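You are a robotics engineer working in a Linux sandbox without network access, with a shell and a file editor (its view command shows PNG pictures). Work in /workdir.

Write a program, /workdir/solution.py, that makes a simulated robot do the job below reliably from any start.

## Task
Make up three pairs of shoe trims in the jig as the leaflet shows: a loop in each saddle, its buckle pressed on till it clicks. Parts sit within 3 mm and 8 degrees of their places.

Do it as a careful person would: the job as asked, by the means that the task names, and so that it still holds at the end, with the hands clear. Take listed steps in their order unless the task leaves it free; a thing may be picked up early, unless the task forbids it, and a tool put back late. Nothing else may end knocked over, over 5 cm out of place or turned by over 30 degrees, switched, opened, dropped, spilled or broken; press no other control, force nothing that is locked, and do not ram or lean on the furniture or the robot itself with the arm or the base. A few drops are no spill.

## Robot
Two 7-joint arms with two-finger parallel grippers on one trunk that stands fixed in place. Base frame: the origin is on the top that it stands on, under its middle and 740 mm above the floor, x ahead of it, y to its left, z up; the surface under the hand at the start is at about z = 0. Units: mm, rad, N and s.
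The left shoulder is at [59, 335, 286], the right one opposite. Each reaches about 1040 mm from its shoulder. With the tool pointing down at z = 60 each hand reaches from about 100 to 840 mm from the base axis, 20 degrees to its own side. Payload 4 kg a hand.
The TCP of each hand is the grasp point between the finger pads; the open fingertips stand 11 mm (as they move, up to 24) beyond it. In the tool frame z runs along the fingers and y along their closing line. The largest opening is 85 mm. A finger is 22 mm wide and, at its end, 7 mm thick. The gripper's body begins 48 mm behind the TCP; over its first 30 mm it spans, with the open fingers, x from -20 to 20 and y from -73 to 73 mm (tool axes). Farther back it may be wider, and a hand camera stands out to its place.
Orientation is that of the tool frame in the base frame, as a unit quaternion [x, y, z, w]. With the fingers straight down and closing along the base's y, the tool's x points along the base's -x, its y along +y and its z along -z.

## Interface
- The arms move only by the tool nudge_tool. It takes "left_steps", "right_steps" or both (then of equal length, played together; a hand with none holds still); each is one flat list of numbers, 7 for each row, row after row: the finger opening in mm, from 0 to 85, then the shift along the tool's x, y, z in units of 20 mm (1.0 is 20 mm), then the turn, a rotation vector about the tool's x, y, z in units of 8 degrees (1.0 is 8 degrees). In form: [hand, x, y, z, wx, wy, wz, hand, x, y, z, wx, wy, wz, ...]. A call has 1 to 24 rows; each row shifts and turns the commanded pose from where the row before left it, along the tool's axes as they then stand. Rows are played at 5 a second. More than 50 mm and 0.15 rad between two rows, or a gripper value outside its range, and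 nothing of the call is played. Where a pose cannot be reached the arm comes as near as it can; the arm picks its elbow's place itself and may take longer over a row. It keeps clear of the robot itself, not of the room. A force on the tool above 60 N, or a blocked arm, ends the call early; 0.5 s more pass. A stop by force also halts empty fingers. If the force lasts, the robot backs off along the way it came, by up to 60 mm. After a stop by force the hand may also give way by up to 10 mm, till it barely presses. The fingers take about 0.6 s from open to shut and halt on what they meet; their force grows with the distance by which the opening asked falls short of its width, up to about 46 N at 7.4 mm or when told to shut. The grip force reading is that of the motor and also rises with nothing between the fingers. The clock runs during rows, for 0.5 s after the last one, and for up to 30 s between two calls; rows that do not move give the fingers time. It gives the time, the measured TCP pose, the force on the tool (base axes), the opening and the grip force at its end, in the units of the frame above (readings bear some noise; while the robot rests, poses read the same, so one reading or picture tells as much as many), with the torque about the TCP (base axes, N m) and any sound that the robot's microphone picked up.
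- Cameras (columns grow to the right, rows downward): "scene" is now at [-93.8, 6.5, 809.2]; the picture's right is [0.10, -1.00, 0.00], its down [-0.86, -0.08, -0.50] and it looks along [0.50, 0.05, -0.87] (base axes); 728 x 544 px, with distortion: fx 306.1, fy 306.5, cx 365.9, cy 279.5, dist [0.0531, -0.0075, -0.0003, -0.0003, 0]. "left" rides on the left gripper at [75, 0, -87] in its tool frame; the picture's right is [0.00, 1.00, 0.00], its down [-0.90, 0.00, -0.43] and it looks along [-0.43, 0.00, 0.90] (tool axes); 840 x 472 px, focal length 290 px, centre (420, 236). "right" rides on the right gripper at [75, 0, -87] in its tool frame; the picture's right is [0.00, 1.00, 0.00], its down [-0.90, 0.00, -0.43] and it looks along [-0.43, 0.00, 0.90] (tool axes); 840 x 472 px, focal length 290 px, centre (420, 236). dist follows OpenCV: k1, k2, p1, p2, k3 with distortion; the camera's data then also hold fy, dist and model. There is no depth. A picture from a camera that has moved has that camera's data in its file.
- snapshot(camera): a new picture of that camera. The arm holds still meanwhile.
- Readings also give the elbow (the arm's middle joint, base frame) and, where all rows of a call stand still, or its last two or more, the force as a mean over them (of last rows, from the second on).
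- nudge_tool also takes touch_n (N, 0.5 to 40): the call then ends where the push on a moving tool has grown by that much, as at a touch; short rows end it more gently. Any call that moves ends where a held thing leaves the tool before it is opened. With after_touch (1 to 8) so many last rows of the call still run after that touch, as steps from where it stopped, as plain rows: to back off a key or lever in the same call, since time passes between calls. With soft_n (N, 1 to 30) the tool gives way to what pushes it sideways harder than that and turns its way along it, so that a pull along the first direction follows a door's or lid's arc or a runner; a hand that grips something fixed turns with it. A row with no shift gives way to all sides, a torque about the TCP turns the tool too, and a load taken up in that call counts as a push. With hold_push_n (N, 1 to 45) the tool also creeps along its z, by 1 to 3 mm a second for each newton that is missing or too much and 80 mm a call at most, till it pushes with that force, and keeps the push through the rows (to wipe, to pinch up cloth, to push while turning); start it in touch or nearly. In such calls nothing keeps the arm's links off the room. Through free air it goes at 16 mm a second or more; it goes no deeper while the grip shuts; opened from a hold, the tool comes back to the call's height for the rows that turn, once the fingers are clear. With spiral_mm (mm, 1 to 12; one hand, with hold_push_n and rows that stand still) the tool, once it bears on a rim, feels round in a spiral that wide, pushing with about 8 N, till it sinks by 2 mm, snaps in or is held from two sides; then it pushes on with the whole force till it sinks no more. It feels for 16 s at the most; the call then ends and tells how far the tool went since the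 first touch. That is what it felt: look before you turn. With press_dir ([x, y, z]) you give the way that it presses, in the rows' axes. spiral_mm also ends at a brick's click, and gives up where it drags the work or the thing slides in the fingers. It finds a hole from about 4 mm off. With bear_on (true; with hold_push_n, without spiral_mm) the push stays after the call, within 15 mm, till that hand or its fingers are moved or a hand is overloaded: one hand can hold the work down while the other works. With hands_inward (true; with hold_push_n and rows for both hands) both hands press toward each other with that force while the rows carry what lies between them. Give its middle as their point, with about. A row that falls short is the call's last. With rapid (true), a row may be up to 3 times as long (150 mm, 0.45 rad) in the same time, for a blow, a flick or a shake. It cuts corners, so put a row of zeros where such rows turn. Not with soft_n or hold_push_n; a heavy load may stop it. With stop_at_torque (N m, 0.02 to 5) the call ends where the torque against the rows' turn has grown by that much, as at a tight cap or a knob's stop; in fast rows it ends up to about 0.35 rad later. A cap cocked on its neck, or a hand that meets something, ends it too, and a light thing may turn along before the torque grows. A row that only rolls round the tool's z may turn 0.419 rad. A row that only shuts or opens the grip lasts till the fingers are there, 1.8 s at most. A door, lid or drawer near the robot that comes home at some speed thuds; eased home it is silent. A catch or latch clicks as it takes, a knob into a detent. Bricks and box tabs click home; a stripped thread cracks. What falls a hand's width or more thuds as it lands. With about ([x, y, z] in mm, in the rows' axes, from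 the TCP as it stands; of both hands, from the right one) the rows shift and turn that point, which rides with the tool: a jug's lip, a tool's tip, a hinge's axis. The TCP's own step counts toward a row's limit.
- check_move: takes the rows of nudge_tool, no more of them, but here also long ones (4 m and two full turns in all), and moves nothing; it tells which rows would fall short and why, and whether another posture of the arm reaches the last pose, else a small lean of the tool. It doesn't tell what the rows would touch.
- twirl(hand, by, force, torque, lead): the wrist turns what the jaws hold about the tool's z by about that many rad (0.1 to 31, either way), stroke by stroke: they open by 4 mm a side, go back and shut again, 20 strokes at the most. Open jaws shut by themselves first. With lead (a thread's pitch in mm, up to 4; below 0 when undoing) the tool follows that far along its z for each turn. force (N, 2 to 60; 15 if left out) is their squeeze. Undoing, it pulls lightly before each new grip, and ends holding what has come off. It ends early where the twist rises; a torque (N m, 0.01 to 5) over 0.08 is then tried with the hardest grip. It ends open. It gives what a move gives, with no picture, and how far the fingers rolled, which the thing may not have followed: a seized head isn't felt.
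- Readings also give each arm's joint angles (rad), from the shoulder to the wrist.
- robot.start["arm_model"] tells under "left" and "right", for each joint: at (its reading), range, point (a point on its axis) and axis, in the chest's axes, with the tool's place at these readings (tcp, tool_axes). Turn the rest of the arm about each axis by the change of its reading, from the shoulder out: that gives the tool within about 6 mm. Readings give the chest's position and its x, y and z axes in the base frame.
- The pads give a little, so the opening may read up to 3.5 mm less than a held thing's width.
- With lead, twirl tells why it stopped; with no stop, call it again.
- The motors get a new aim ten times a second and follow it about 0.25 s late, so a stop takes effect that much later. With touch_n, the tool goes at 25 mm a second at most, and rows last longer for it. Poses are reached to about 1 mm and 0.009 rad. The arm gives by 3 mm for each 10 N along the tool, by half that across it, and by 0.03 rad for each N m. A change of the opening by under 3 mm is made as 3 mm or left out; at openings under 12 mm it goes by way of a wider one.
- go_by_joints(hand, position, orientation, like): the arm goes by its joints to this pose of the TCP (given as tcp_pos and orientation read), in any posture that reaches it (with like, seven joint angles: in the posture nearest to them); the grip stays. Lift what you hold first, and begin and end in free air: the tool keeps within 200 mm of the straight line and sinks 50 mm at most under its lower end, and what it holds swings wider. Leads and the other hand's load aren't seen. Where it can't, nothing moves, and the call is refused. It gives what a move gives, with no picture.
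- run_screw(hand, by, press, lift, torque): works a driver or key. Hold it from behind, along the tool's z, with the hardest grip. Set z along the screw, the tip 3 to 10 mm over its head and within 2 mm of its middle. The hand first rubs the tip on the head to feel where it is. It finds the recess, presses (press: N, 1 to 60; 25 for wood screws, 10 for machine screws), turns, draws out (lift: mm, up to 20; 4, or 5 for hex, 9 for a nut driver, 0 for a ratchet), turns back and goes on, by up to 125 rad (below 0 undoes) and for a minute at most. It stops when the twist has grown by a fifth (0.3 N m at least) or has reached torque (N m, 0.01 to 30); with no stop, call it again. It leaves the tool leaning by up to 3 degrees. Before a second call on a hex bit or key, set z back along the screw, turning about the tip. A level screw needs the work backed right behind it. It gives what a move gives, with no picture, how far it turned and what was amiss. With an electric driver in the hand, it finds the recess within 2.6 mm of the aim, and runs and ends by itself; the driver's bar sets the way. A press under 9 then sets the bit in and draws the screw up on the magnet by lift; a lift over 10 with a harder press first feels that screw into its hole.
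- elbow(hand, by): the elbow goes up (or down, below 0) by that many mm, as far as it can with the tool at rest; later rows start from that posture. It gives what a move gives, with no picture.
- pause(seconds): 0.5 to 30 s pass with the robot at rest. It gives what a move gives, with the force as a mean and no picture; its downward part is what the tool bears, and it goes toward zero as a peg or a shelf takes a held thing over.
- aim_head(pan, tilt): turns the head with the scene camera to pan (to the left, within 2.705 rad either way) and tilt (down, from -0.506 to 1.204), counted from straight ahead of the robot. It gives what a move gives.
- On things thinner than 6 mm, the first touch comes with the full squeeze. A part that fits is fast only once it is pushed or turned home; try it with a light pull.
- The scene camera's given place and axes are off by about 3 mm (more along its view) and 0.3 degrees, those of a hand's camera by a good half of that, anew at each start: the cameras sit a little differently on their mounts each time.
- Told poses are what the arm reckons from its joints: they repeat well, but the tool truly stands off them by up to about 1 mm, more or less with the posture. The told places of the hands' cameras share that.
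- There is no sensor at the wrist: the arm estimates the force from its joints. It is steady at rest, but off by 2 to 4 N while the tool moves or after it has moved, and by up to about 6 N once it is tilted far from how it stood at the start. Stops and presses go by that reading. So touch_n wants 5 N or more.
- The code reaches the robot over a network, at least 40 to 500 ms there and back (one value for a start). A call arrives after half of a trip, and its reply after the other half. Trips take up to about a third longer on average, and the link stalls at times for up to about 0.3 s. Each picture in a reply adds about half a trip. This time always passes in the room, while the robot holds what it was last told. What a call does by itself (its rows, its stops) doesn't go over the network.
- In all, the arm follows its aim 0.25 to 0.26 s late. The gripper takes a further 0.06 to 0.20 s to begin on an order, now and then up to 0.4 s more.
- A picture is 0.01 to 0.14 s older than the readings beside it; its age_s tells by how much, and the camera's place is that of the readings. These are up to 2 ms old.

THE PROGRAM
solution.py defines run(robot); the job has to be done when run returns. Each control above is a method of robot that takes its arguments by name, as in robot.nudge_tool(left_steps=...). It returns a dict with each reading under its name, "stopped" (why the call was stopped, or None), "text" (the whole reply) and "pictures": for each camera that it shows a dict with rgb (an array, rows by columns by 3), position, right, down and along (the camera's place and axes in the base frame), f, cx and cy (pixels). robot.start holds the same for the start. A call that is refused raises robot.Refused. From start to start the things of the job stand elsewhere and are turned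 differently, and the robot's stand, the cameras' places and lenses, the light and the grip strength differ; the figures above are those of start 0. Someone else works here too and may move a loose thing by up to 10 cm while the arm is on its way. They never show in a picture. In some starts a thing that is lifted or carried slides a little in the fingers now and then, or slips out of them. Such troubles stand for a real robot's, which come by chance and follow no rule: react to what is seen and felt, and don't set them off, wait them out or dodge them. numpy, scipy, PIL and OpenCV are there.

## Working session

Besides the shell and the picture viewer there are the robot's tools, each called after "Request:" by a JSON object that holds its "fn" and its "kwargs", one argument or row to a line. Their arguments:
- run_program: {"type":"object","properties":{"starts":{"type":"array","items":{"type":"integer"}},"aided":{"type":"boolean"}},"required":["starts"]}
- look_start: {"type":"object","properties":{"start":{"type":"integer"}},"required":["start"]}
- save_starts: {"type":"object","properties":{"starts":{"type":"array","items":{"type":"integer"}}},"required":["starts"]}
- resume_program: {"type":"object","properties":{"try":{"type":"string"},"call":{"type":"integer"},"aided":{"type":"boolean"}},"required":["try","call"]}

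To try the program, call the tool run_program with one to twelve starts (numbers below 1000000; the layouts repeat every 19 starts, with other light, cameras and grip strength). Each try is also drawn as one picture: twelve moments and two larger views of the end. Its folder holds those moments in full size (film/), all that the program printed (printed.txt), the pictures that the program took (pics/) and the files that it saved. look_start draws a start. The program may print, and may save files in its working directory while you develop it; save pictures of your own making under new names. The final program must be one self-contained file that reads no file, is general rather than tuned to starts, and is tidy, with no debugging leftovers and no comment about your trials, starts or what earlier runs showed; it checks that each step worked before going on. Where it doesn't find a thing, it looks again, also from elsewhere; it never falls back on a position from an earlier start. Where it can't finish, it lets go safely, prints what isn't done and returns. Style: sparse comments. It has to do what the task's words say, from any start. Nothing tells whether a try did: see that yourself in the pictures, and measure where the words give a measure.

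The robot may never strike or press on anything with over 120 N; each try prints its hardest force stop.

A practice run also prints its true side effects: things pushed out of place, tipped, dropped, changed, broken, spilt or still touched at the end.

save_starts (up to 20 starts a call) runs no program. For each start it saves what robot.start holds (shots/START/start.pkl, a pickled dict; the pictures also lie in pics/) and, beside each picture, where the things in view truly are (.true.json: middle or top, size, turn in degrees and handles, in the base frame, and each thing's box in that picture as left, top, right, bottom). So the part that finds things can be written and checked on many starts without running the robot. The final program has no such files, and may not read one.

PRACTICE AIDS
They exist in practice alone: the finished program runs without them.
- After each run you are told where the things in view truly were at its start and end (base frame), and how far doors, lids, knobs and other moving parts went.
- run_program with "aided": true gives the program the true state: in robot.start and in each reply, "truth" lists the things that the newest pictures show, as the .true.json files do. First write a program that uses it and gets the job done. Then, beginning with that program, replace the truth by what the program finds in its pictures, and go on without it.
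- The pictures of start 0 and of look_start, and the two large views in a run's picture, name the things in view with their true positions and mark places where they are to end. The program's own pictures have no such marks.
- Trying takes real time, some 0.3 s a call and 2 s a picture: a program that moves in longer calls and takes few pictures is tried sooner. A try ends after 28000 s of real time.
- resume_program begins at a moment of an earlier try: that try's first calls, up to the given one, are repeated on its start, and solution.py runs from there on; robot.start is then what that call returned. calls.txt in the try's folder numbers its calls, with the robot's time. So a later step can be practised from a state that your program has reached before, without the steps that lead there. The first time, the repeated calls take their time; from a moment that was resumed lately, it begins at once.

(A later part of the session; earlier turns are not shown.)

```bash
cd /workdir && cat src/p6_arm.py src/p7_plan.py
```

```text
# ---------------------------------------------------------------- arms

UPPER_ARM, FOREARM, HAND_LENGTH = 420.8, 314.4, 309.5
SWIVELS = np.array([0, 15, -15, 32, -32]) * DEG


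def zyz(R, sign):
    """Angles about z, y and z that make up these rotations, with the middle one of the given sign."""
    return (np.arctan2(sign * R[..., 1, 2], sign * R[..., 0, 2]), sign * np.arccos(np.clip(R[..., 2, 2], -1, 1)),
            np.arctan2(sign * R[..., 2, 1], -sign * R[..., 2, 0]))


class Arm:
    def __init__(self, robot, name):
        self.robot, self.name, self.lens = robot, name, Lens()
        self.side = 1 if name == 'left' else -1
        self.shoulder = np.array([60, 330 * self.side, 286])
        self.signs = np.array([-self.side, 1, self.side, 1, self.side, 1, self.side])
        self.limits = np.array(robot.start['arm_model'][name]['range'])
        self.reading, self.sounds, self.load = robot.start, [], np.zeros((0, 3))
        self.aim, self.opening = self.tool, min(85, self.width)

    @property
    def tool(self):
        return pose(self.reading[f'{self.name}_tcp_pos'], Rotation.from_quat(self.reading[f'{self.name}_orientation']).as_rotvec())

    @property
    def joints(self):
        return np.array(self.reading[f'{self.name}_joint angles'])

    @property
    def width(self):
        return self.reading[f'{self.name}_grip_width']

    def tool_at(self, joints):
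        a = np.moveaxis(joints * self.signs, -1, 0)
        return (pose(self.shoulder) @ spin(Z, a[0]) @ spin(Y, a[1]) @ pose(Z * UPPER_ARM, a[2][..., None] * Z) @ spin(Y, a[3])
                @ pose(Z * FOREARM, a[4][..., None] * Z) @ spin(Y, a[5]) @ pose(Z * HAND_LENGTH, (a[6] + np.pi)[..., None] * Z))

    def postures(self, tools):
        """Ten postures for each tool pose, with a cost for each that is infinite where it is out of reach."""
        tools = tools[..., None, :, :]
        wrist = tools[..., :3, 3] - HAND_LENGTH * tools[..., :3, 2] - self.shoulder
        bend = np.arccos(np.clip((dot(wrist, wrist) - UPPER_ARM ** 2 - FOREARM ** 2) / (2 * UPPER_ARM * FOREARM), -1, 1))
        lean = np.arccos(unit(wrist)[..., 2]) - np.arctan2(FOREARM * np.sin(bend), UPPER_ARM + FOREARM * np.cos(bend))
        swivel = np.tile(SWIVELS, 2)
        upper = spin(unit(wrist), swivel) @ spin(Z, np.arctan2(wrist[..., 1], wrist[..., 0])) @ spin(Y, lean)
        hand = inv(upper @ spin(Y, bend)) @ tools @ spin(Z, np.pi)
        q = np.stack(np.broadcast_arrays(*zyz(upper, np.where(upper[..., 2, 0] > 0, -1, 1)), bend,
                                         *zyz(hand, np.repeat([1, -1], len(SWIVELS)))), -1) * self.signs
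        room = np.minimum(q - self.limits[:, 0], self.limits[:, 1] - q)
        awkward = np.hypot(np.sin(np.minimum(abs(q[..., 5]), 1)), .5 * np.cos(q[..., 4]))
        cost = (abs(swivel) + abs(q[..., 2]) + 4 * np.maximum(0, .3 - room[..., [4, 5, 6]]).sum(-1)
                + 4 * np.maximum(0, .1 - room[..., 3]) + 5 * np.maximum(0, .4 - awkward))
        return q, np.where((room > [.1, .1, .1, .025, .1, .1, .1]).all(-1) & (bend > .4) & (abs(q[..., 0]) < 2.2), cost, np.inf)

    def travel(self, joints):
        return abs(joints - self.joints).max(-1)

    def note(self, reading):
        self.reading = reading
        if reading.get('heard'):
            self.sounds.append(str(reading['heard']))
        if reading['stopped']:
            self.aim = self.tool
        return not reading['stopped']

    def clicked(self):
        return any('snap' in sound or 'click' in sound for sound in self.sounds)

    def route(self, goal, clear):
        """Postures by which the joints can get to the goal while the hand stays clear, or None."""
        def free(a, b, leaving=False):
            n = int(abs(b - a).max() / .025) + 2
            tools = self.tool_at(a + (b - a) * np.linspace(0, 1, n)[:, None])
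            ok = clear(tools)
            if leaving:
                ok |= (norm(tools[:, :3, 3] - tools[0, :3, 3]) < 50) & (np.cumsum(ok) == 0) & (tools[:, 2, 3] > tools[0, 2, 3] - 2)
            return ok.all()

        start = self.joints
        if free(start, goal, True):
            return [goal]
        tools = self.tool_at(start + (goal - start) * np.array([[.5], [.2], [.8], [0], [1]]))
        shifts = grid((0, -70, -140, 70), (0,), (30, 90, 180, 280))
        vias = (pose(shifts[np.argsort(norm(shifts))])[:, None] @ tools).reshape(-1, 4, 4)
        q, cost = self.postures(vias[clear(vias)])
        cost = cost + abs(q - start).max(-1) + abs(q - goal).max(-1)
        for via, costs in zip(q, cost):
            if costs.min() < np.inf and free(start, via[costs.argmin()], True) and free(via[costs.argmin()], goal):
                return [via[costs.argmin()], goal]
        return None

    def swing(self, goal, clear):
        """Go to this posture through free air. False if there is no way or the move was cut short."""
        for q in self.route(goal, clear) or ():
            T = self.tool_at(q)
            try:
                reading = self.robot.go_by_joints(hand=self.name, position=T[:3, 3].tolist(), like=q.tolist(),
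                                                  orientation=Rotation.from_matrix(T[:3, :3]).as_quat().tolist())
            except self.robot.Refused:
                return False
            self.aim = T
            if not self.note(reading) or norm(self.tool[:3, 3] - T[:3, 3]) > 5:
                return False
            if q is goal:
                return True
        return False

    def rows(self, target, step):
        change = inv(self.aim) @ target
        shift, turn = change[:3, 3], rotvec(change)
        n = int(np.clip(np.ceil(max(norm(shift) / step, norm(turn) / .1)), 1, 24))
        shifts = turned(spin(-turn, np.arange(n) / n), shift[None] / n)[:, 0]
        return np.column_stack([np.full(n, self.opening), shifts / 20, np.tile(turn / n / (8 * DEG), (n, 1))]).ravel().tolist()

    def slide(self, target, step=20, **options):
        """Go to this pose in a straight line. False if the move was cut short."""
        reading = self.robot.nudge_tool(**{f'{self.name}_steps': self.rows(target, step)}, **options)
        self.aim = target
        return self.note(reading)

    def can_slide(self, target):
        return 'fall short' not in self.robot.check_move(**{f'{self.name}_steps': self.rows(target, 10)})['text']

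    def stay(self, rows, **options):
        return self.note(self.robot.nudge_tool(**{f'{self.name}_steps': [float(self.opening), 0, 0, 0, 0, 0, 0] * rows}, **options))

    def grip(self, opening):
        self.opening = opening
        return self.stay(3)

    def view(self):
        return View(self.robot.snapshot(camera=self.name)['pictures'][self.name], self.lens, self.width)


# ---------------------------------------------------------------- planning

DOWN, HALF_TURN = spin(Y, np.pi), spin(Z, np.array([0, np.pi]))
REGRASP = 5


def grips(axis, width, rim, spots, depths, skews):
    """Ways to pinch a part across this axis: tool poses in its frame, their widths and their costs."""
    g = grid(range(len(spots)), np.arange(0, 360, 6) * DEG, depths, (0, np.pi), np.array(skews) * DEG)
    spots, tip, skew = spots[g[:, 0].astype(int)], fingertip(width), g[:, 4]
    aside = width / 2 * np.sin(abs(skew))
    tools = (pose(spots, g[:, 1:2] * axis) @ spin(Z, np.pi / 2 * axis[0]) @ DOWN @ spin(X, skew)
             @ pose((g[:, 2] + aside - tip)[:, None] * Z, g[:, 3:4] * Z))
    contact = moved(inv(tools), rim)
    hold = (np.clip((tip - contact[..., 2] - aside[:, None]) / (max(depths) / 3), 0, 1) * (abs(contact[..., 0]) < 11)).sum(1)
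    cost = 4 * np.maximum(0, 1 - hold / 20) + .04 * norm(spots[:, :2]) + 5 * abs(skew)
    return tools[hold > 7], np.full((hold > 7).sum(), width), cost[hold > 7]


GRIPS = {
    LOOP: [np.concatenate(column) for column in zip(
        grips(Y, 29, loop_arch(np.arange(-32, 33), 0, 1.4), loop_arch(np.array([0, 7, -7, 14, -14, 21, -21]), 0, 1.4),
              (3.5, 5.5, 7.8, 11), (0, 15, -15)),
        grips(X, 65.6, grid((0,), range(-14, 15), (-3.4,)), grid((0,), (0, 6, -6), (-3.4,)), (1, 2, 4, 7, 11), (0, 8, -8, 16, -16)))],
    BUCKLE: grips(Y, 29, grid(np.r_[-11:-5:.5, 5.5:11.5:.5], (0,), (.9,)), np.array([.9 * Z]), (2.1, 4, 6), (0, 12, -12)),
}


def lean(tools):
    return np.arccos(np.clip(-tools[..., 2, 2], -1, 1))


def hand_points(opening):
    return np.concatenate([fingers(opening), HAND_BODY])


def hover(tools, points, along):
    """The tool poses drawn back, in the given directions, until the hand is above everything on the table."""
    rise = np.maximum(76 - moved(tools, points)[..., 2].min(-1), 30)
    return pose(along * (rise / along[..., 2])[..., None]) @ tools


def posture(arm, tools, above):
    """The best posture for hovering from which the arm can also go down to the tool pose, and its cost."""
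    (low, cost), (high, extra) = arm.postures(tools), arm.postures(above)
    cost = np.where(abs(high - low).max(-1) < 1, cost + .3 * extra + .15 * arm.travel(high), np.inf)
    return np.take_along_axis(high, cost.argmin(-1)[..., None, None], -2)[..., 0, :], cost.min(-1)


class Planner:
    """Weighs up how to take one part and where to put it: into its saddle, or on the table for a better grip."""

    def __init__(self, room, arms, item, saddle, failures):
        self.room, self.arms, self.item, self.saddle, self.failures = room, arms, item, saddle, failures
        self.shape = item.shape
        self.heights = room.heights([item, room.seated.get((LOOP, saddle))])
        self.grown = [cv2.dilate(self.heights, disc(radius)) for radius in (1, 3)]
        self.lies = spin(X, np.array([0, 90, -90, 180] if self.shape is LOOP else [0]) * DEG)
        self.lies[:, 2, 3] = -turned(self.lies, self.shape.skin)[..., 2].min(1)
        self.turns = np.array([1, 2, 2, 3][:len(self.lies)])
        self.stages = None

    def tightness(self, tools, *openings):
        """A cost for how closely the hand passes other things; infinite where it would run into them."""
        digits = moved(tools, np.concatenate([fingertips(opening) for opening in openings[:-1]] + [fingers(openings[-1])]))
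        body = moved(tools, HAND_BODY)
        exact, close, roomy = (gap(heights, digits) for heights in (self.heights, *self.grown))
        cost = .6 * np.clip(1.2 - roomy, 0, 4) + 2.5 * np.clip(.6 - close, 0, 3) + 4 * np.maximum(0, -exact)
        cost += 4 * (np.minimum(gap(self.room.clutter, digits), gap(self.room.clutter, body)) < 0)
        return np.where((exact > -2.5) & (gap(self.grown[1], body) > 4), cost, np.inf)

    def distrust(self, arm, tools):
        """A cost for being like a move that has failed before."""
        cost = np.zeros(tools.shape[:-2])
        for name, T in self.failures:
            apart = norm(tools[..., :3, 3] - T[:3, 3]) / 40 + norm(norm(tools[..., :3, :3] - T[:3, :3])) / .6
            cost += (name == arm.name) * 4 * np.exp(-apart ** 2)
        return cost

    def access(self, arm, tools, opening, along, load=None):
        """Hovering postures for these tool poses, and the cost of getting there."""
        points = hand_points(opening) if load is None else np.concatenate([hand_points(opening), load])
        above = hover(tools, points, along)
        q, cost = posture(arm, tools, above)
        cost = cost + self.distrust(arm, tools) + np.maximum(0, -arm.side * tools[..., 1, 3] - 80) / 100
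        return q, np.where(gap(self.room.ceiling, moved(above, points)) > 0, cost, np.inf)

    def seating(self, arm, grips):
        """For each grip and both ways round: the hovering posture and the cost of going straight into the saddle."""
        tools = self.room.seat(self.shape, self.saddle) @ HALF_TURN @ grips[:, None]
        fits = (abs(grips[:, 1, 1]) > .9) & (lean(grips) < (26 if self.shape is LOOP else 13) * DEG)
        cost = 2 * lean(grips) + 6 * abs(grips[:, 1, 2]) + .03 * abs(grips[:, 0, 3] + grips[:, 0, 2] * 20)
        if self.shape is BUCKLE:
            # Fingertips that reach below the buckle would meet the loop before the prongs do.
            overhang = -moved(grips, fingertips(29))[..., 2].min(-1)
            fits, cost = fits & (overhang < 3.2), cost + np.maximum(0, overhang - 1.4)
        q, costs = np.zeros((len(grips), 2, 7)), np.full((len(grips), 2), np.inf)
        if fits.any():
            q[fits], costs[fits] = self.access(arm, tools[fits], 29, Z, self.shape.box * [1, 1, 0] + 32 * Z)
            costs[fits] += cost[fits, None] + self.tightness(tools[fits], 29, 40)
        return q, costs

    def laying(self, grips, width):
        """For each grip and each way to lie on the table: its cost, and how far the part has to fall."""
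        tools = self.lies @ grips[:, None]
        fall = np.maximum(0, 1 - moved(tools, fingertips(width))[..., 2].min(-1))
        cost = REGRASP * self.turns + lean(tools) + .25 * fall
        return np.where((lean(tools) < 52 * DEG) & (fall < 8), cost, np.inf), fall

    def free_places(self):
        """For each way to lie, poses on bare table from which the part can be taken further, with their costs."""
        bare = (np.maximum(self.heights, self.room.clutter) == 0).astype('u1')
        spots = grid(range(140, 500, 20), range(AREA[2], AREA[3], 20), (0,))
        space = cv2.distanceTransform(bare, cv2.DIST_L2, 5)[index(spots)]
        way = .002 * (norm(spots - self.item.pose[:3, 3]) + norm(spots - self.room.jig[:3, 3])) + .03 * np.maximum(0, 65 - space)
        best = [i for i in np.argsort(way) if space[i] > 42 and i % 2 == 0][:90]
        places = (pose(spots[best])[:, None] @ spin(Z, np.arange(0, 360, 30) * DEG)).reshape(-1, 4, 4)
        way, stages = way[best].repeat(12), []
        seaters = [arm for arm in self.arms if self.seating(arm, spin(Y, np.array([-6, 0, 6]) * DEG) @ DOWN @ pose(-23.5 * Z))[1].min() < np.inf]
        for lie, angle in zip(self.lies, (0, -45, 45, 135)):
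            grip = spin(X, angle * DEG) @ spin(Z, np.pi / 2) @ DOWN @ pose(-18 * Z) if angle else DOWN @ pose(-22.4 * Z)
            tools, opening = (places @ lie @ grip)[:, None] @ HALF_TURN, 78 if angle else 41
            tools[..., 2, 3] += 3 + 6 * bool(angle)
            onward = np.min([self.access(arm, tools, opening, -tools[..., :3, 2])[1] for arm in (self.arms if angle else seaters or self.arms)], 0)
            stages.append((places @ lie, way + (onward + self.tightness(tools, opening)).min(1)))
        return stages

    def staging(self, arm, grip, width):
        """The best place on the table for a part held like this: (cost, the part's pose, hovering posture)."""
        self.stages = self.stages or self.free_places()
        options = [(np.inf, None, None)]
        (costs,), (falls,) = self.laying(grip[None], width)
        for (places, onward), cost, fall in zip(self.stages, costs, falls):
            if cost < np.inf and np.isfinite(onward).any():
                places, onward = pose(fall * Z) @ places[onward < np.inf], onward[onward < np.inf]
                q, access = self.access(arm, places @ grip, width, Z, moved(inv(grip), self.shape.box))
                total = cost + onward + access + self.tightness(places @ grip, width, width + 12)
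                options.append((total.min(), places[total.argmin()], q[total.argmin()]))
        return min(options, key=lambda option: option[0])

    def grasp(self, arms, bias):
        """The best way to take the part: (arm, grip, width, opening, hovering posture), or None."""
        grips, widths, costs = GRIPS[self.shape]
        options = []
        for width, margin in itertools.product(np.unique(widths), (6.5, 4, 2.5)):
            chosen = (widths == width) & (lean(self.item.pose @ grips) < 55 * DEG)
            some, opening = grips[chosen], width + 2 * margin
            tools = self.item.pose @ some
            cost = costs[chosen] + lean(tools) + .25 * (6.5 - margin) + self.tightness(tools, width, width + margin, opening)
            kept = np.argsort(cost)[:min(np.isfinite(cost).sum(), 900)]
            some, tools, cost = some[kept], tools[kept], cost[kept]
            for arm in arms if len(some) else ():
                q, access = self.access(arm, tools, opening, -tools[:, :3, 2])
                direct, laid = self.seating(arm, some)[1].min(1), self.laying(some, width)[0].min(1)
                for i in np.flatnonzero(access + np.minimum(direct, laid) < np.inf):
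                    options.append((cost[i] + access[i] + bias(arm), direct[i], laid[i] + 1, (arm, some[i], width, opening, q[i])))
        options.sort(key=lambda option: option[0] + min(option[1:3]))
        best, weighed = (np.inf, None), []
        for cost, direct, laid, plan in options:
            if cost + min(direct, laid) > best[0] - .3 or len(weighed) > 25:
                break
            arm, grip, width = plan[:3]
            if direct > laid and not any(arm is other and norm(grip[:3, :3] - like[:3, :3]).max() < .15 for other, like in weighed):
                weighed.append((arm, grip))
                direct = min(direct, self.staging(arm, grip, width)[0])
            best = min(best, (cost + direct, plan), key=lambda option: option[0])
        return best[1]
```

```bash
cd /workdir && cat src/p8_job.py devtail.py
```

```text
# ---------------------------------------------------------------- the job

class Job:
    def __init__(self, robot):
        self.robot = robot
        self.arms = [Arm(robot, 'left'), Arm(robot, 'right')]
        self.active, self.room = None, None
        self.failures, self.doubts, self.stale = [], [], True

    # ---- getting about

    def clear(self, arm):
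        points = np.concatenate([hand_points(arm.opening), arm.load])
        return lambda tools: gap(self.room.ceiling, moved(tools, points)) > 0

    def reach(self, arm, tools, cost):
        """Go to the cheapest of these tool poses that can be reached."""
        q, costs = arm.postures(tools)
        costs = costs + .5 * arm.travel(q) + np.where(self.clear(arm)(tools), cost, np.inf)[:, None]
        for _ in range(8):
            i, j = np.unravel_index(costs.argmin(), costs.shape)
            if costs[i, j] == np.inf:
                break
            if arm.swing(q[i, j], self.clear(arm)):
                return True
            costs = costs + 3 * np.exp(-norm(q - q[i, j]) ** 2)
        return False

    def park(self, arm):
        places = pose(grid((210, 300), (590 * arm.side,), (300,)))[:, None] @ spin(Z, np.arange(0, 360, 30) * DEG) @ DOWN
        return self.reach(arm, places.reshape(-1, 4, 4), 0)

    def use(self, arm):
        if arm is not self.active:
            self.park(next(other for other in self.arms if other is not arm))
        self.active = arm
        return arm

    def nearer(self, point):
        return self.arms[0 if point[1] > self.room.jig[1, 3] / 2 else 1]

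    # ---- looking

    def look(self, arm, target, distance, seen=(), twist=0):
        """A picture of the target, from a direction unlike those of the views already seen. None if there is no way."""
        g = grid(np.array([0, 14, 28, 40]) * DEG, np.arange(0, 360, 30) * DEG, np.arange(0, 360, 30) * DEG, (1, 1.3))
        g = g[(g[:, 0] > 0) | (g[:, 1] == 0)]
        rays = pose(target) @ spin(Z, g[:, 1]) @ spin(Y, np.pi - g[:, 0]) @ spin(Z, g[:, 2]) @ pose(-Z * distance * g[:, 3:])
        tools = rays @ spin(X, -14 * DEG) @ inv(CAMERA)
        cost = .7 * lean(tools) + g[:, 0] + 5 * (g[:, 3] - 1)
        for view in seen:
            apart = np.arccos(np.clip(rays[:, :3, 2] @ unit(target - view.camera[:3, 3]), -1, 1))
            cost += 4 * np.exp(-apart / (20 * DEG)) + twist * np.maximum(0, rays[:, :3, 0] @ view.camera[:3, 0]) ** 2
        sight = target + (rays[:, None, :3, 3] - target) * np.linspace(.3, 1, 15)[:, None]
        cost[gap(self.room.ceiling, sight + 45 * Z) < 0] = np.inf
        return arm.view() if self.reach(self.use(arm), tools, cost) else None

    def looks(self, arm, target, distance, count, seen=(), twist=0):
        views = list(seen)
        for _ in range(count):
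            view = self.look(arm, target, distance, views, twist)
            views += [view] if view else []
        return views

    def find_jig(self):
        picture = self.robot.start['pictures']['scene']
        for pan in (None, 0, .5, -.5):
            if pan is not None:
                self.robot.aim_head(pan=pan, tilt=1.05)
                picture = self.robot.snapshot(camera='scene')['pictures']['scene']
            scene = View(picture, Lens())
            scene.lens.learn_table([scene])
            (score, jig), = spot_fixture(JIG, [scene], (60, 600, -650, 650), 2, np.arange(-45, 46, 3) * DEG)
            if score > .36:
                self.room = Room(scene, jig)
                return True
        return False

    def calibrate(self, arm):
        """Learn how the hand's camera sits, from views of the jig."""
        views, jig = [], self.room.jig
        for count in (4, 2, 2):
            views = self.looks(arm, jig[:3, 3] + 25 * Z, 210, count, views, twist=2)
            if len(views) < 3:
                continue
            arm.lens.offset = np.eye(4)
            yaws = np.arctan2(jig[1, 0], jig[0, 0]) + np.arange(-4, 5) * DEG
            found, score = calibrate(arm.lens, views, spot_fixture(JIG, views, around(jig, 150), 1.5, yaws)[0][1])
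            if score > .5:
                self.room.jig = found
                return views
        raise Stuck(f'the {arm.name} hand camera could not make out the jig')

    def survey(self):
        """Look over the table round the jig and note all that lies there. Each round looks from other places."""
        middle, rounds = int(self.room.jig[1, 3]), len(self.doubts)
        shift, height = ((0, 320), (60, 270), (-70, 270))[rounds % 3]
        area, views = (20, 580, max(middle - 560, -800), min(middle + 560, 800)), []
        spots = grid((150, 380), middle + shift + np.arange(-400, 401, 200), (10,))
        for arm in sorted(self.arms, key=lambda arm: arm is not self.active):
            own = [] if arm.lens.table is not None else self.calibrate(arm)
            todo = [spot for spot in spots if self.nearer(spot) is arm]
            while todo:
                todo.sort(key=lambda spot: -norm(spot - arm.tool[:3, 3]))
                own += self.looks(arm, todo.pop(), height, 1)
            if arm.lens.table is None:
                arm.lens.learn_table(own)
            views += own
        self.room.find_rests(views, area)
        self.room.find_parts(views, area)
        self.room.find_clutter(views, area)
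        self.stale = False

    def inspect(self, arm, item):
        """Look at the part closely until its pose is certain. Gives the views, or None if it isn't there."""
        shape, views, score = item.shape, [], 0
        for count in (2, 1, 1):
            views = self.looks(arm, item.pose[:3, 3], 185, count, views)
            if len(views) > 1:
                T, score = fit_part(shape, item.colour, views, item.pose)
                if score < .3 * shape.sure or (score > shape.sure and (shape is LOOP or T[2, 2] > .99)):
                    break
        if score < .72 * shape.sure:
            return None
        self.room.jig = adjusted(JIG, views, self.room.jig)
        self.room.rests = [adjusted(REST, views, rest) for rest in self.room.rests]
        item.pose, item.score = T, score
        self.room.settle(item)
        return views

    def held(self, arm, item, grip):
        """Look at the part in the hand. Gives the view and the grip as seen, which is None if the hand is empty."""
        view, shape = arm.view(), item.shape
        if arm.width < 15:
            return view, None
        slides = grid((0, 4, -4, 9, -9), (0,), (0, 4, -4))
        starts = arm.tool @ pose(Z * 22) @ (pose(slides)[:, None] @ spin(Y, np.array([0, 12, -12]) * DEG)).reshape(-1, 4, 4)
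        starts = starts @ pose(Z * -22) @ inv(grip)
        square = abs(grip[1, 1]) > .99
        kept, kept_score = best_fit(shape, item.colour, [view], starts[:1], (((3, 2, 2), 1),), PLANAR)
        T, score = best_fit(shape, item.colour, [view], starts, (((6, 4, 3), 6), ((3, 2, 2), 1)), PINCHED if square else FREE)
        return view, inv(T if score > max(1.15 * kept_score, .4 * shape.sure) else kept) @ arm.tool

    # ---- handling

    def fail(self, arm, tool):
        self.failures.append((arm.name, tool))
        return False

    def withdraw(self, arm, along):
        points = np.concatenate([hand_points(arm.opening), arm.load])
        return arm.slide(hover(arm.aim, points, along), step=12)

    def release(self, arm, opening):
        arm.grip(min(85, opening))
        arm.load = arm.load[:0]
        self.withdraw(arm, -arm.aim[:3, 2])

    def pick(self, item, saddle):
        """Take the part up. Gives (arm, grip, width), or None."""
        def plan(arms):
            return Planner(self.room, self.arms, item, saddle, self.failures).grasp(arms, lambda arm: .6 * (arm is not self.active))

        arm = (plan(self.arms) or [self.nearer(item.pose[:3, 3])])[0]
        views = self.inspect(arm, item)
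        if views is None:
            self.doubts.append(item)
            self.stale = True
            return None
        chosen = plan(self.arms)
        if chosen and chosen[0] is not arm:
            arm = chosen[0]
            views = self.inspect(arm, item)
            chosen = views and plan([arm])
        if not chosen:
            self.doubts.append(item)
            return None
        _, grip, width, opening, q = chosen
        tool = item.pose @ grip
        self.use(arm).grip(opening)
        if not arm.swing(q, self.clear(arm)) or not arm.can_slide(tool):
            return self.fail(arm, tool)
        T, score = best_fit(item.shape, item.colour, [arm.view()], item.pose @ NUDGES, (((4, 3, 2, 2), 1),), PLANAR)
        if score < .4 * item.shape.sure or item.distance(T) > 3.5:
            return self.fail(arm, tool)
        arm.slide(tool @ pose(-Z * 25), touch_n=15)
        arm.slide(tool, step=3, touch_n=6)
        if norm(arm.tool[:3, 3] - tool[:3, 3]) > 3:
            self.withdraw(arm, -tool[:3, 2])
            return self.fail(arm, tool)
        grip = inv(item.pose) @ arm.tool
        arm.grip(0)
        if not width - 6 < arm.width < width + 2:
            self.release(arm, opening)
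            return self.fail(arm, tool)
        arm.load = moved(inv(grip), item.shape.box)
        self.withdraw(arm, unit(Z - tool[:3, 2]))
        return arm, grip, width

    def lower(self, arm, tool):
        """Bring the hand down to this pose until it touches. Gives how far above it the hand stands then."""
        arm.slide(pose(Z * 14) @ tool, step=10, touch_n=15)
        arm.slide(pose(Z * -3) @ tool, step=2, touch_n=6)
        return arm.tool[2, 3] - tool[2, 3]

    def lay_aside(self, arm, item, grip, width, planner):
        """Put the part on bare table, to be taken again in a better way."""
        for _ in range(5):
            cost, place, q = planner.staging(arm, grip, width)
            if cost == np.inf:
                break
            tool = place @ grip
            if arm.swing(q, self.clear(arm)) and arm.can_slide(tool):
                if self.lower(arm, tool) < 7 or arm.width < 15:
                    self.stale |= arm.width < 15
                    item.pose = place
                    return self.release(arm, width + 12)
                self.withdraw(arm, Z)
            self.fail(arm, tool)
        self.put_back(arm, item, grip, width)

    def put_back(self, arm, item, grip, width):
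        tool = item.pose @ grip
        above = hover(tool, np.concatenate([hand_points(arm.opening), arm.load]), Z)
        if not self.reach(arm, above[None], 0):
            tool = pose(-Z * (moved(arm.tool, arm.load)[:, 2].min())) @ arm.tool
            self.stale = True
        self.lower(arm, tool)
        self.release(arm, width + 8)
        self.fail(arm, tool)

    def aim(self, arm, item, grip, saddle):
        """From above the saddle: the grip as it now is, and the tool pose that seats the part."""
        view, grip = self.held(arm, item, grip)
        if grip is None:
            return None, None
        self.room.jig = adjusted(JIG, [view], self.room.jig)
        tools = self.room.seat(item.shape, saddle) @ HALF_TURN @ grip
        return grip, tools[(tools[:, :3, 0] @ arm.tool[:3, 0]).argmax()]

    def press(self, arm):
        """Press harder and harder until the buckle clicks."""
        arm.sounds.clear()
        down = (-arm.tool[2, :3]).tolist()
        for force in (12, 19, 26, 33, 39, 45):
            arm.stay(6, hold_push_n=force, press_dir=down)
            if arm.clicked():
                break
        arm.stay(6, hold_push_n=2, press_dir=down)
        arm.aim = arm.tool
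        return arm.clicked()

    def deliver(self, arm, item, grip, width, saddle):
        """Put the held part into its saddle if the grip allows that, else on the table. True once it is seated."""
        planner = Planner(self.room, self.arms, item, saddle, self.failures)
        _, grip = self.held(arm, item, grip)
        for offset in SEARCH:
            if grip is None:
                break
            (q,), (cost,) = planner.seating(arm, grip[None])
            if cost.min() > 2 * REGRASP:
                break
            if not arm.swing(q[cost.argmin()], self.clear(arm)):
                self.fail(arm, self.room.seat(item.shape, saddle) @ HALF_TURN[cost.argmin()] @ grip)
                continue
            grip, tool = self.aim(arm, item, grip, saddle)
            if grip is None or planner.seating(arm, grip[None])[1].min() > 2 * REGRASP:
                break
            if not arm.can_slide(tool):
                self.fail(arm, tool)
                continue
            height = self.lower(arm, pose(offset @ self.room.jig[:3, :3].T) @ tool)
            if height < 1.5 if item.shape is LOOP else height < 2.4 and self.press(arm):
                self.release(arm, 40)
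                item.pose = self.room.seat(item.shape, saddle)
                return True
            self.withdraw(arm, Z)
        if grip is None or arm.width < 15:
            arm.load, self.stale = arm.load[:0], True
            arm.grip(40)
        else:
            self.lay_aside(arm, item, grip, width, planner)
        return False

    def choose(self, shape, colour):
        def promise(item):
            doubts = sum(other.shape is shape and item.distance(other.pose) < 20 for other in self.doubts)
            return min(item.score / shape.sure, 1) + .002 * item.pose[2, 3] - .2 * doubts

        for _ in range(3):
            if self.stale:
                self.survey()
            items = [item for item in self.room.loose if item.shape is shape and item.colour == colour and promise(item) > .2]
            if items:
                return max(items, key=promise)
            self.doubts.append(Item(None, colour, np.eye(4)))
            self.stale = True
        return None

    def fill(self, shape, saddle):
        for _ in range(12):
            item = self.choose(shape, WANTED[shape][saddle % 3])
            if item is None:
                return
            taken = self.pick(item, saddle)
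            if taken and self.deliver(taken[0], item, *taken[1:], saddle):
                self.room.loose.remove(item)
                self.room.seated[shape, saddle] = item
                return

    def work(self):
        if not self.find_jig():
            raise Stuck('the jig was not found')
        for shape in (LOOP, BUCKLE):
            for saddle in range(len(SADDLES)):
                self.fill(shape, saddle)
        for arm in self.arms:
            self.park(arm)


SEARCH = np.array([(0, 0, 0), (0, 0, 0), (1.4, 0, 0), (-1.4, 0, 0), (0, 1.4, 0), (0, -1.4, 0)])


class Stuck(Exception):
    pass


def run(robot):
    job = Job(robot)
    job.work()


import builtins, pickle, time, traceback
from PIL import Image, ImageDraw
np.set_printoptions(precision=1, suppress=True, linewidth=250)
def log(*a): builtins.print(*a, file=open('log.txt', 'a'))
def P(T): return 'None' if T is None else '%s y%.1f t%.1f' % (T[:3, 3], np.degrees(np.arctan2(T[1, 0], T[0, 0])), np.degrees(np.arccos(np.clip(T[2, 2], -1, 1))))
def Gs(G):
    if G is None: return 'None'
    I = inv(G); return 'part-in-tool %s pitch %.1f roll %.1f' % (I[:3, 3], np.degrees(np.arctan2(I[0, 2], -I[2, 2])), np.degrees(np.arcsin(I[1, 2])))
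class Proxy:
    def __init__(s, r): s.r = r; s.start = r.start; s.Refused = r.Refused; s.n = 0; s.t = 0; s.truth = None
    def __getattr__(s, k):
        def f(**kw):
            s.n += 1
            try: out = getattr(s.r, k)(**kw)
            except s.r.Refused as e:
                log('   REFUSED', s.n, k, np.array(kw.get('position', 0)), str(e)[:160]); raise
            s.t = out.get('time', s.t)
            if k == 'snapshot': s.truth = out.get('truth')
            if k == 'check_move':
                if 'fall short' in out['text']: log('   SHORT', s.n, out['text'][:200])
            elif out.get('heard') or (out.get('stopped') and 'touch' not in str(out['stopped'])): log('   #%d' % s.n, k, 'stopped:', str(out.get('stopped'))[:150], 'heard:', out.get('heard'))
            return out
        return f
DUMP = []
def hook(cls, name, after):
    f = getattr(cls, name)
    def g(self, *a, **k):
        r = f(self, *a, **k); after(self, r, *a); return r
    setattr(cls, name, g)
def crop(v, shape, T, txt, r=80):
    u = v.pixels(T[None, :3, 3])[0].astype(int)
    im = Image.fromarray(v.rgb).crop((u[0] - r, u[1] - r, u[0] + r, u[1] + r)).resize((4 * r, 4 * r), Image.BICUBIC); d = ImageDraw.Draw(im)
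    Q, _, vis = shape.outline(moved(inv(T), v.camera[None, :3, 3]))
    for a, b in (v.pixels(moved(T, Q))[vis] - u + r + .5) * 2: d.rectangle([a - .5, b - .5, a + .5, b + .5], fill=(0, 255, 0))
    d.text((2, 2), txt, fill=(255, 255, 0)); im.save('c%04d_%s.png' % (R.n, txt.split()[0]))
def truth_of(T):
    ts = [t for t in R.truth or () if t['name'] in ('slotted loop', 'pronged buckle')]
    if not ts: return ''
    t = min(ts, key=lambda t: norm(T[:3, 3] - t['centre'])); return 'err %s %.1f tilt %s' % (T[:3, 3] - t['centre'], (np.degrees(np.arctan2(T[1, 0], T[0, 0])) - t['yaw'] + 90) % 180 - 90, t['tilt'])
def h_held(job, r, arm, item, grip):
    v, G = r; log('  #%d held w%.1f' % (R.n, arm.width), Gs(G), '| was', Gs(grip), truth_of(arm.tool @ inv(G)) if G is not None else '')
    if G is not None: crop(v, item.shape, arm.tool @ inv(G), 'held')
    DUMP.append(dict(n=R.n, rgb=v.rgb, told=v.told, focal=v.focal, centre=v.centre, opening=v.opening, offset=v.lens.offset, table=v.lens.table, tool=arm.tool, grip=grip, G=G, shape=item.shape.name, colour=item.colour, jig=job.room.jig, truth=R.truth))
hook(Job, 'held', h_held)
hook(Job, 'survey', lambda job, r: log('#%d t%.0f SURVEY' % (R.n, R.t), len(job.room.rests), 'rests;', '; '.join('%s %s %.2f %s' % (i.colour, i.shape.name[0], i.score, i.pose[:3, 3].round().astype(int)) for i in job.room.loose)))
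hook(Job, 'choose', lambda job, r, shape, colour: log('#%d t%.0f choose' % (R.n, R.t), colour, shape.name, r and P(r.pose)))
hook(Job, 'inspect', lambda job, r, arm, item: log('  #%d inspect' % R.n, arm.name, r and '%d views %.2f %s %s' % (len(r), item.score, P(item.pose), truth_of(item.pose))))
hook(Job, 'pick', lambda job, r, *a: log('  #%d pick' % R.n, r and '%s w%.0f lean %.0f' % (r[0].name, r[2], lean(a[0].pose @ r[1]) / DEG)))
hook(Job, 'fail', lambda job, r, arm, tool: log('  #%d FAIL' % R.n, traceback.extract_stack()[-3].name, traceback.extract_stack()[-3].lineno, arm.name, P(tool), 'at', arm.tool[:3, 3], 'w', arm.width))
hook(Job, 'lower', lambda job, r, arm, tool: log('  #%d lower h %.1f' % (R.n, r), P(tool), 'off', (arm.tool - tool)[:2, 3], 'F', arm.reading[arm.name + '_ft_force']))
hook(Job, 'press', lambda job, r, arm: log('  #%d press' % R.n, r, 'z %.1f' % arm.tool[2, 3]))
hook(Job, 'lay_aside', lambda job, r, arm, item, *a: log('  #%d laid' % R.n, P(item.pose)))
hook(Job, 'deliver', lambda job, r, *a: log('  #%d deliver' % R.n, r))
_run = run
def run(robot):
    global R
    R = Proxy(robot); t0 = time.time()
    try: _run(R)
    except Exception: log(traceback.format_exc()); builtins.print(traceback.format_exc()[-300:])
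    log('END calls %d time %.0f real %.0f' % (R.n, R.t, time.time() - t0))
    pickle.dump(DUMP, open('held.pkl', 'wb'))
```

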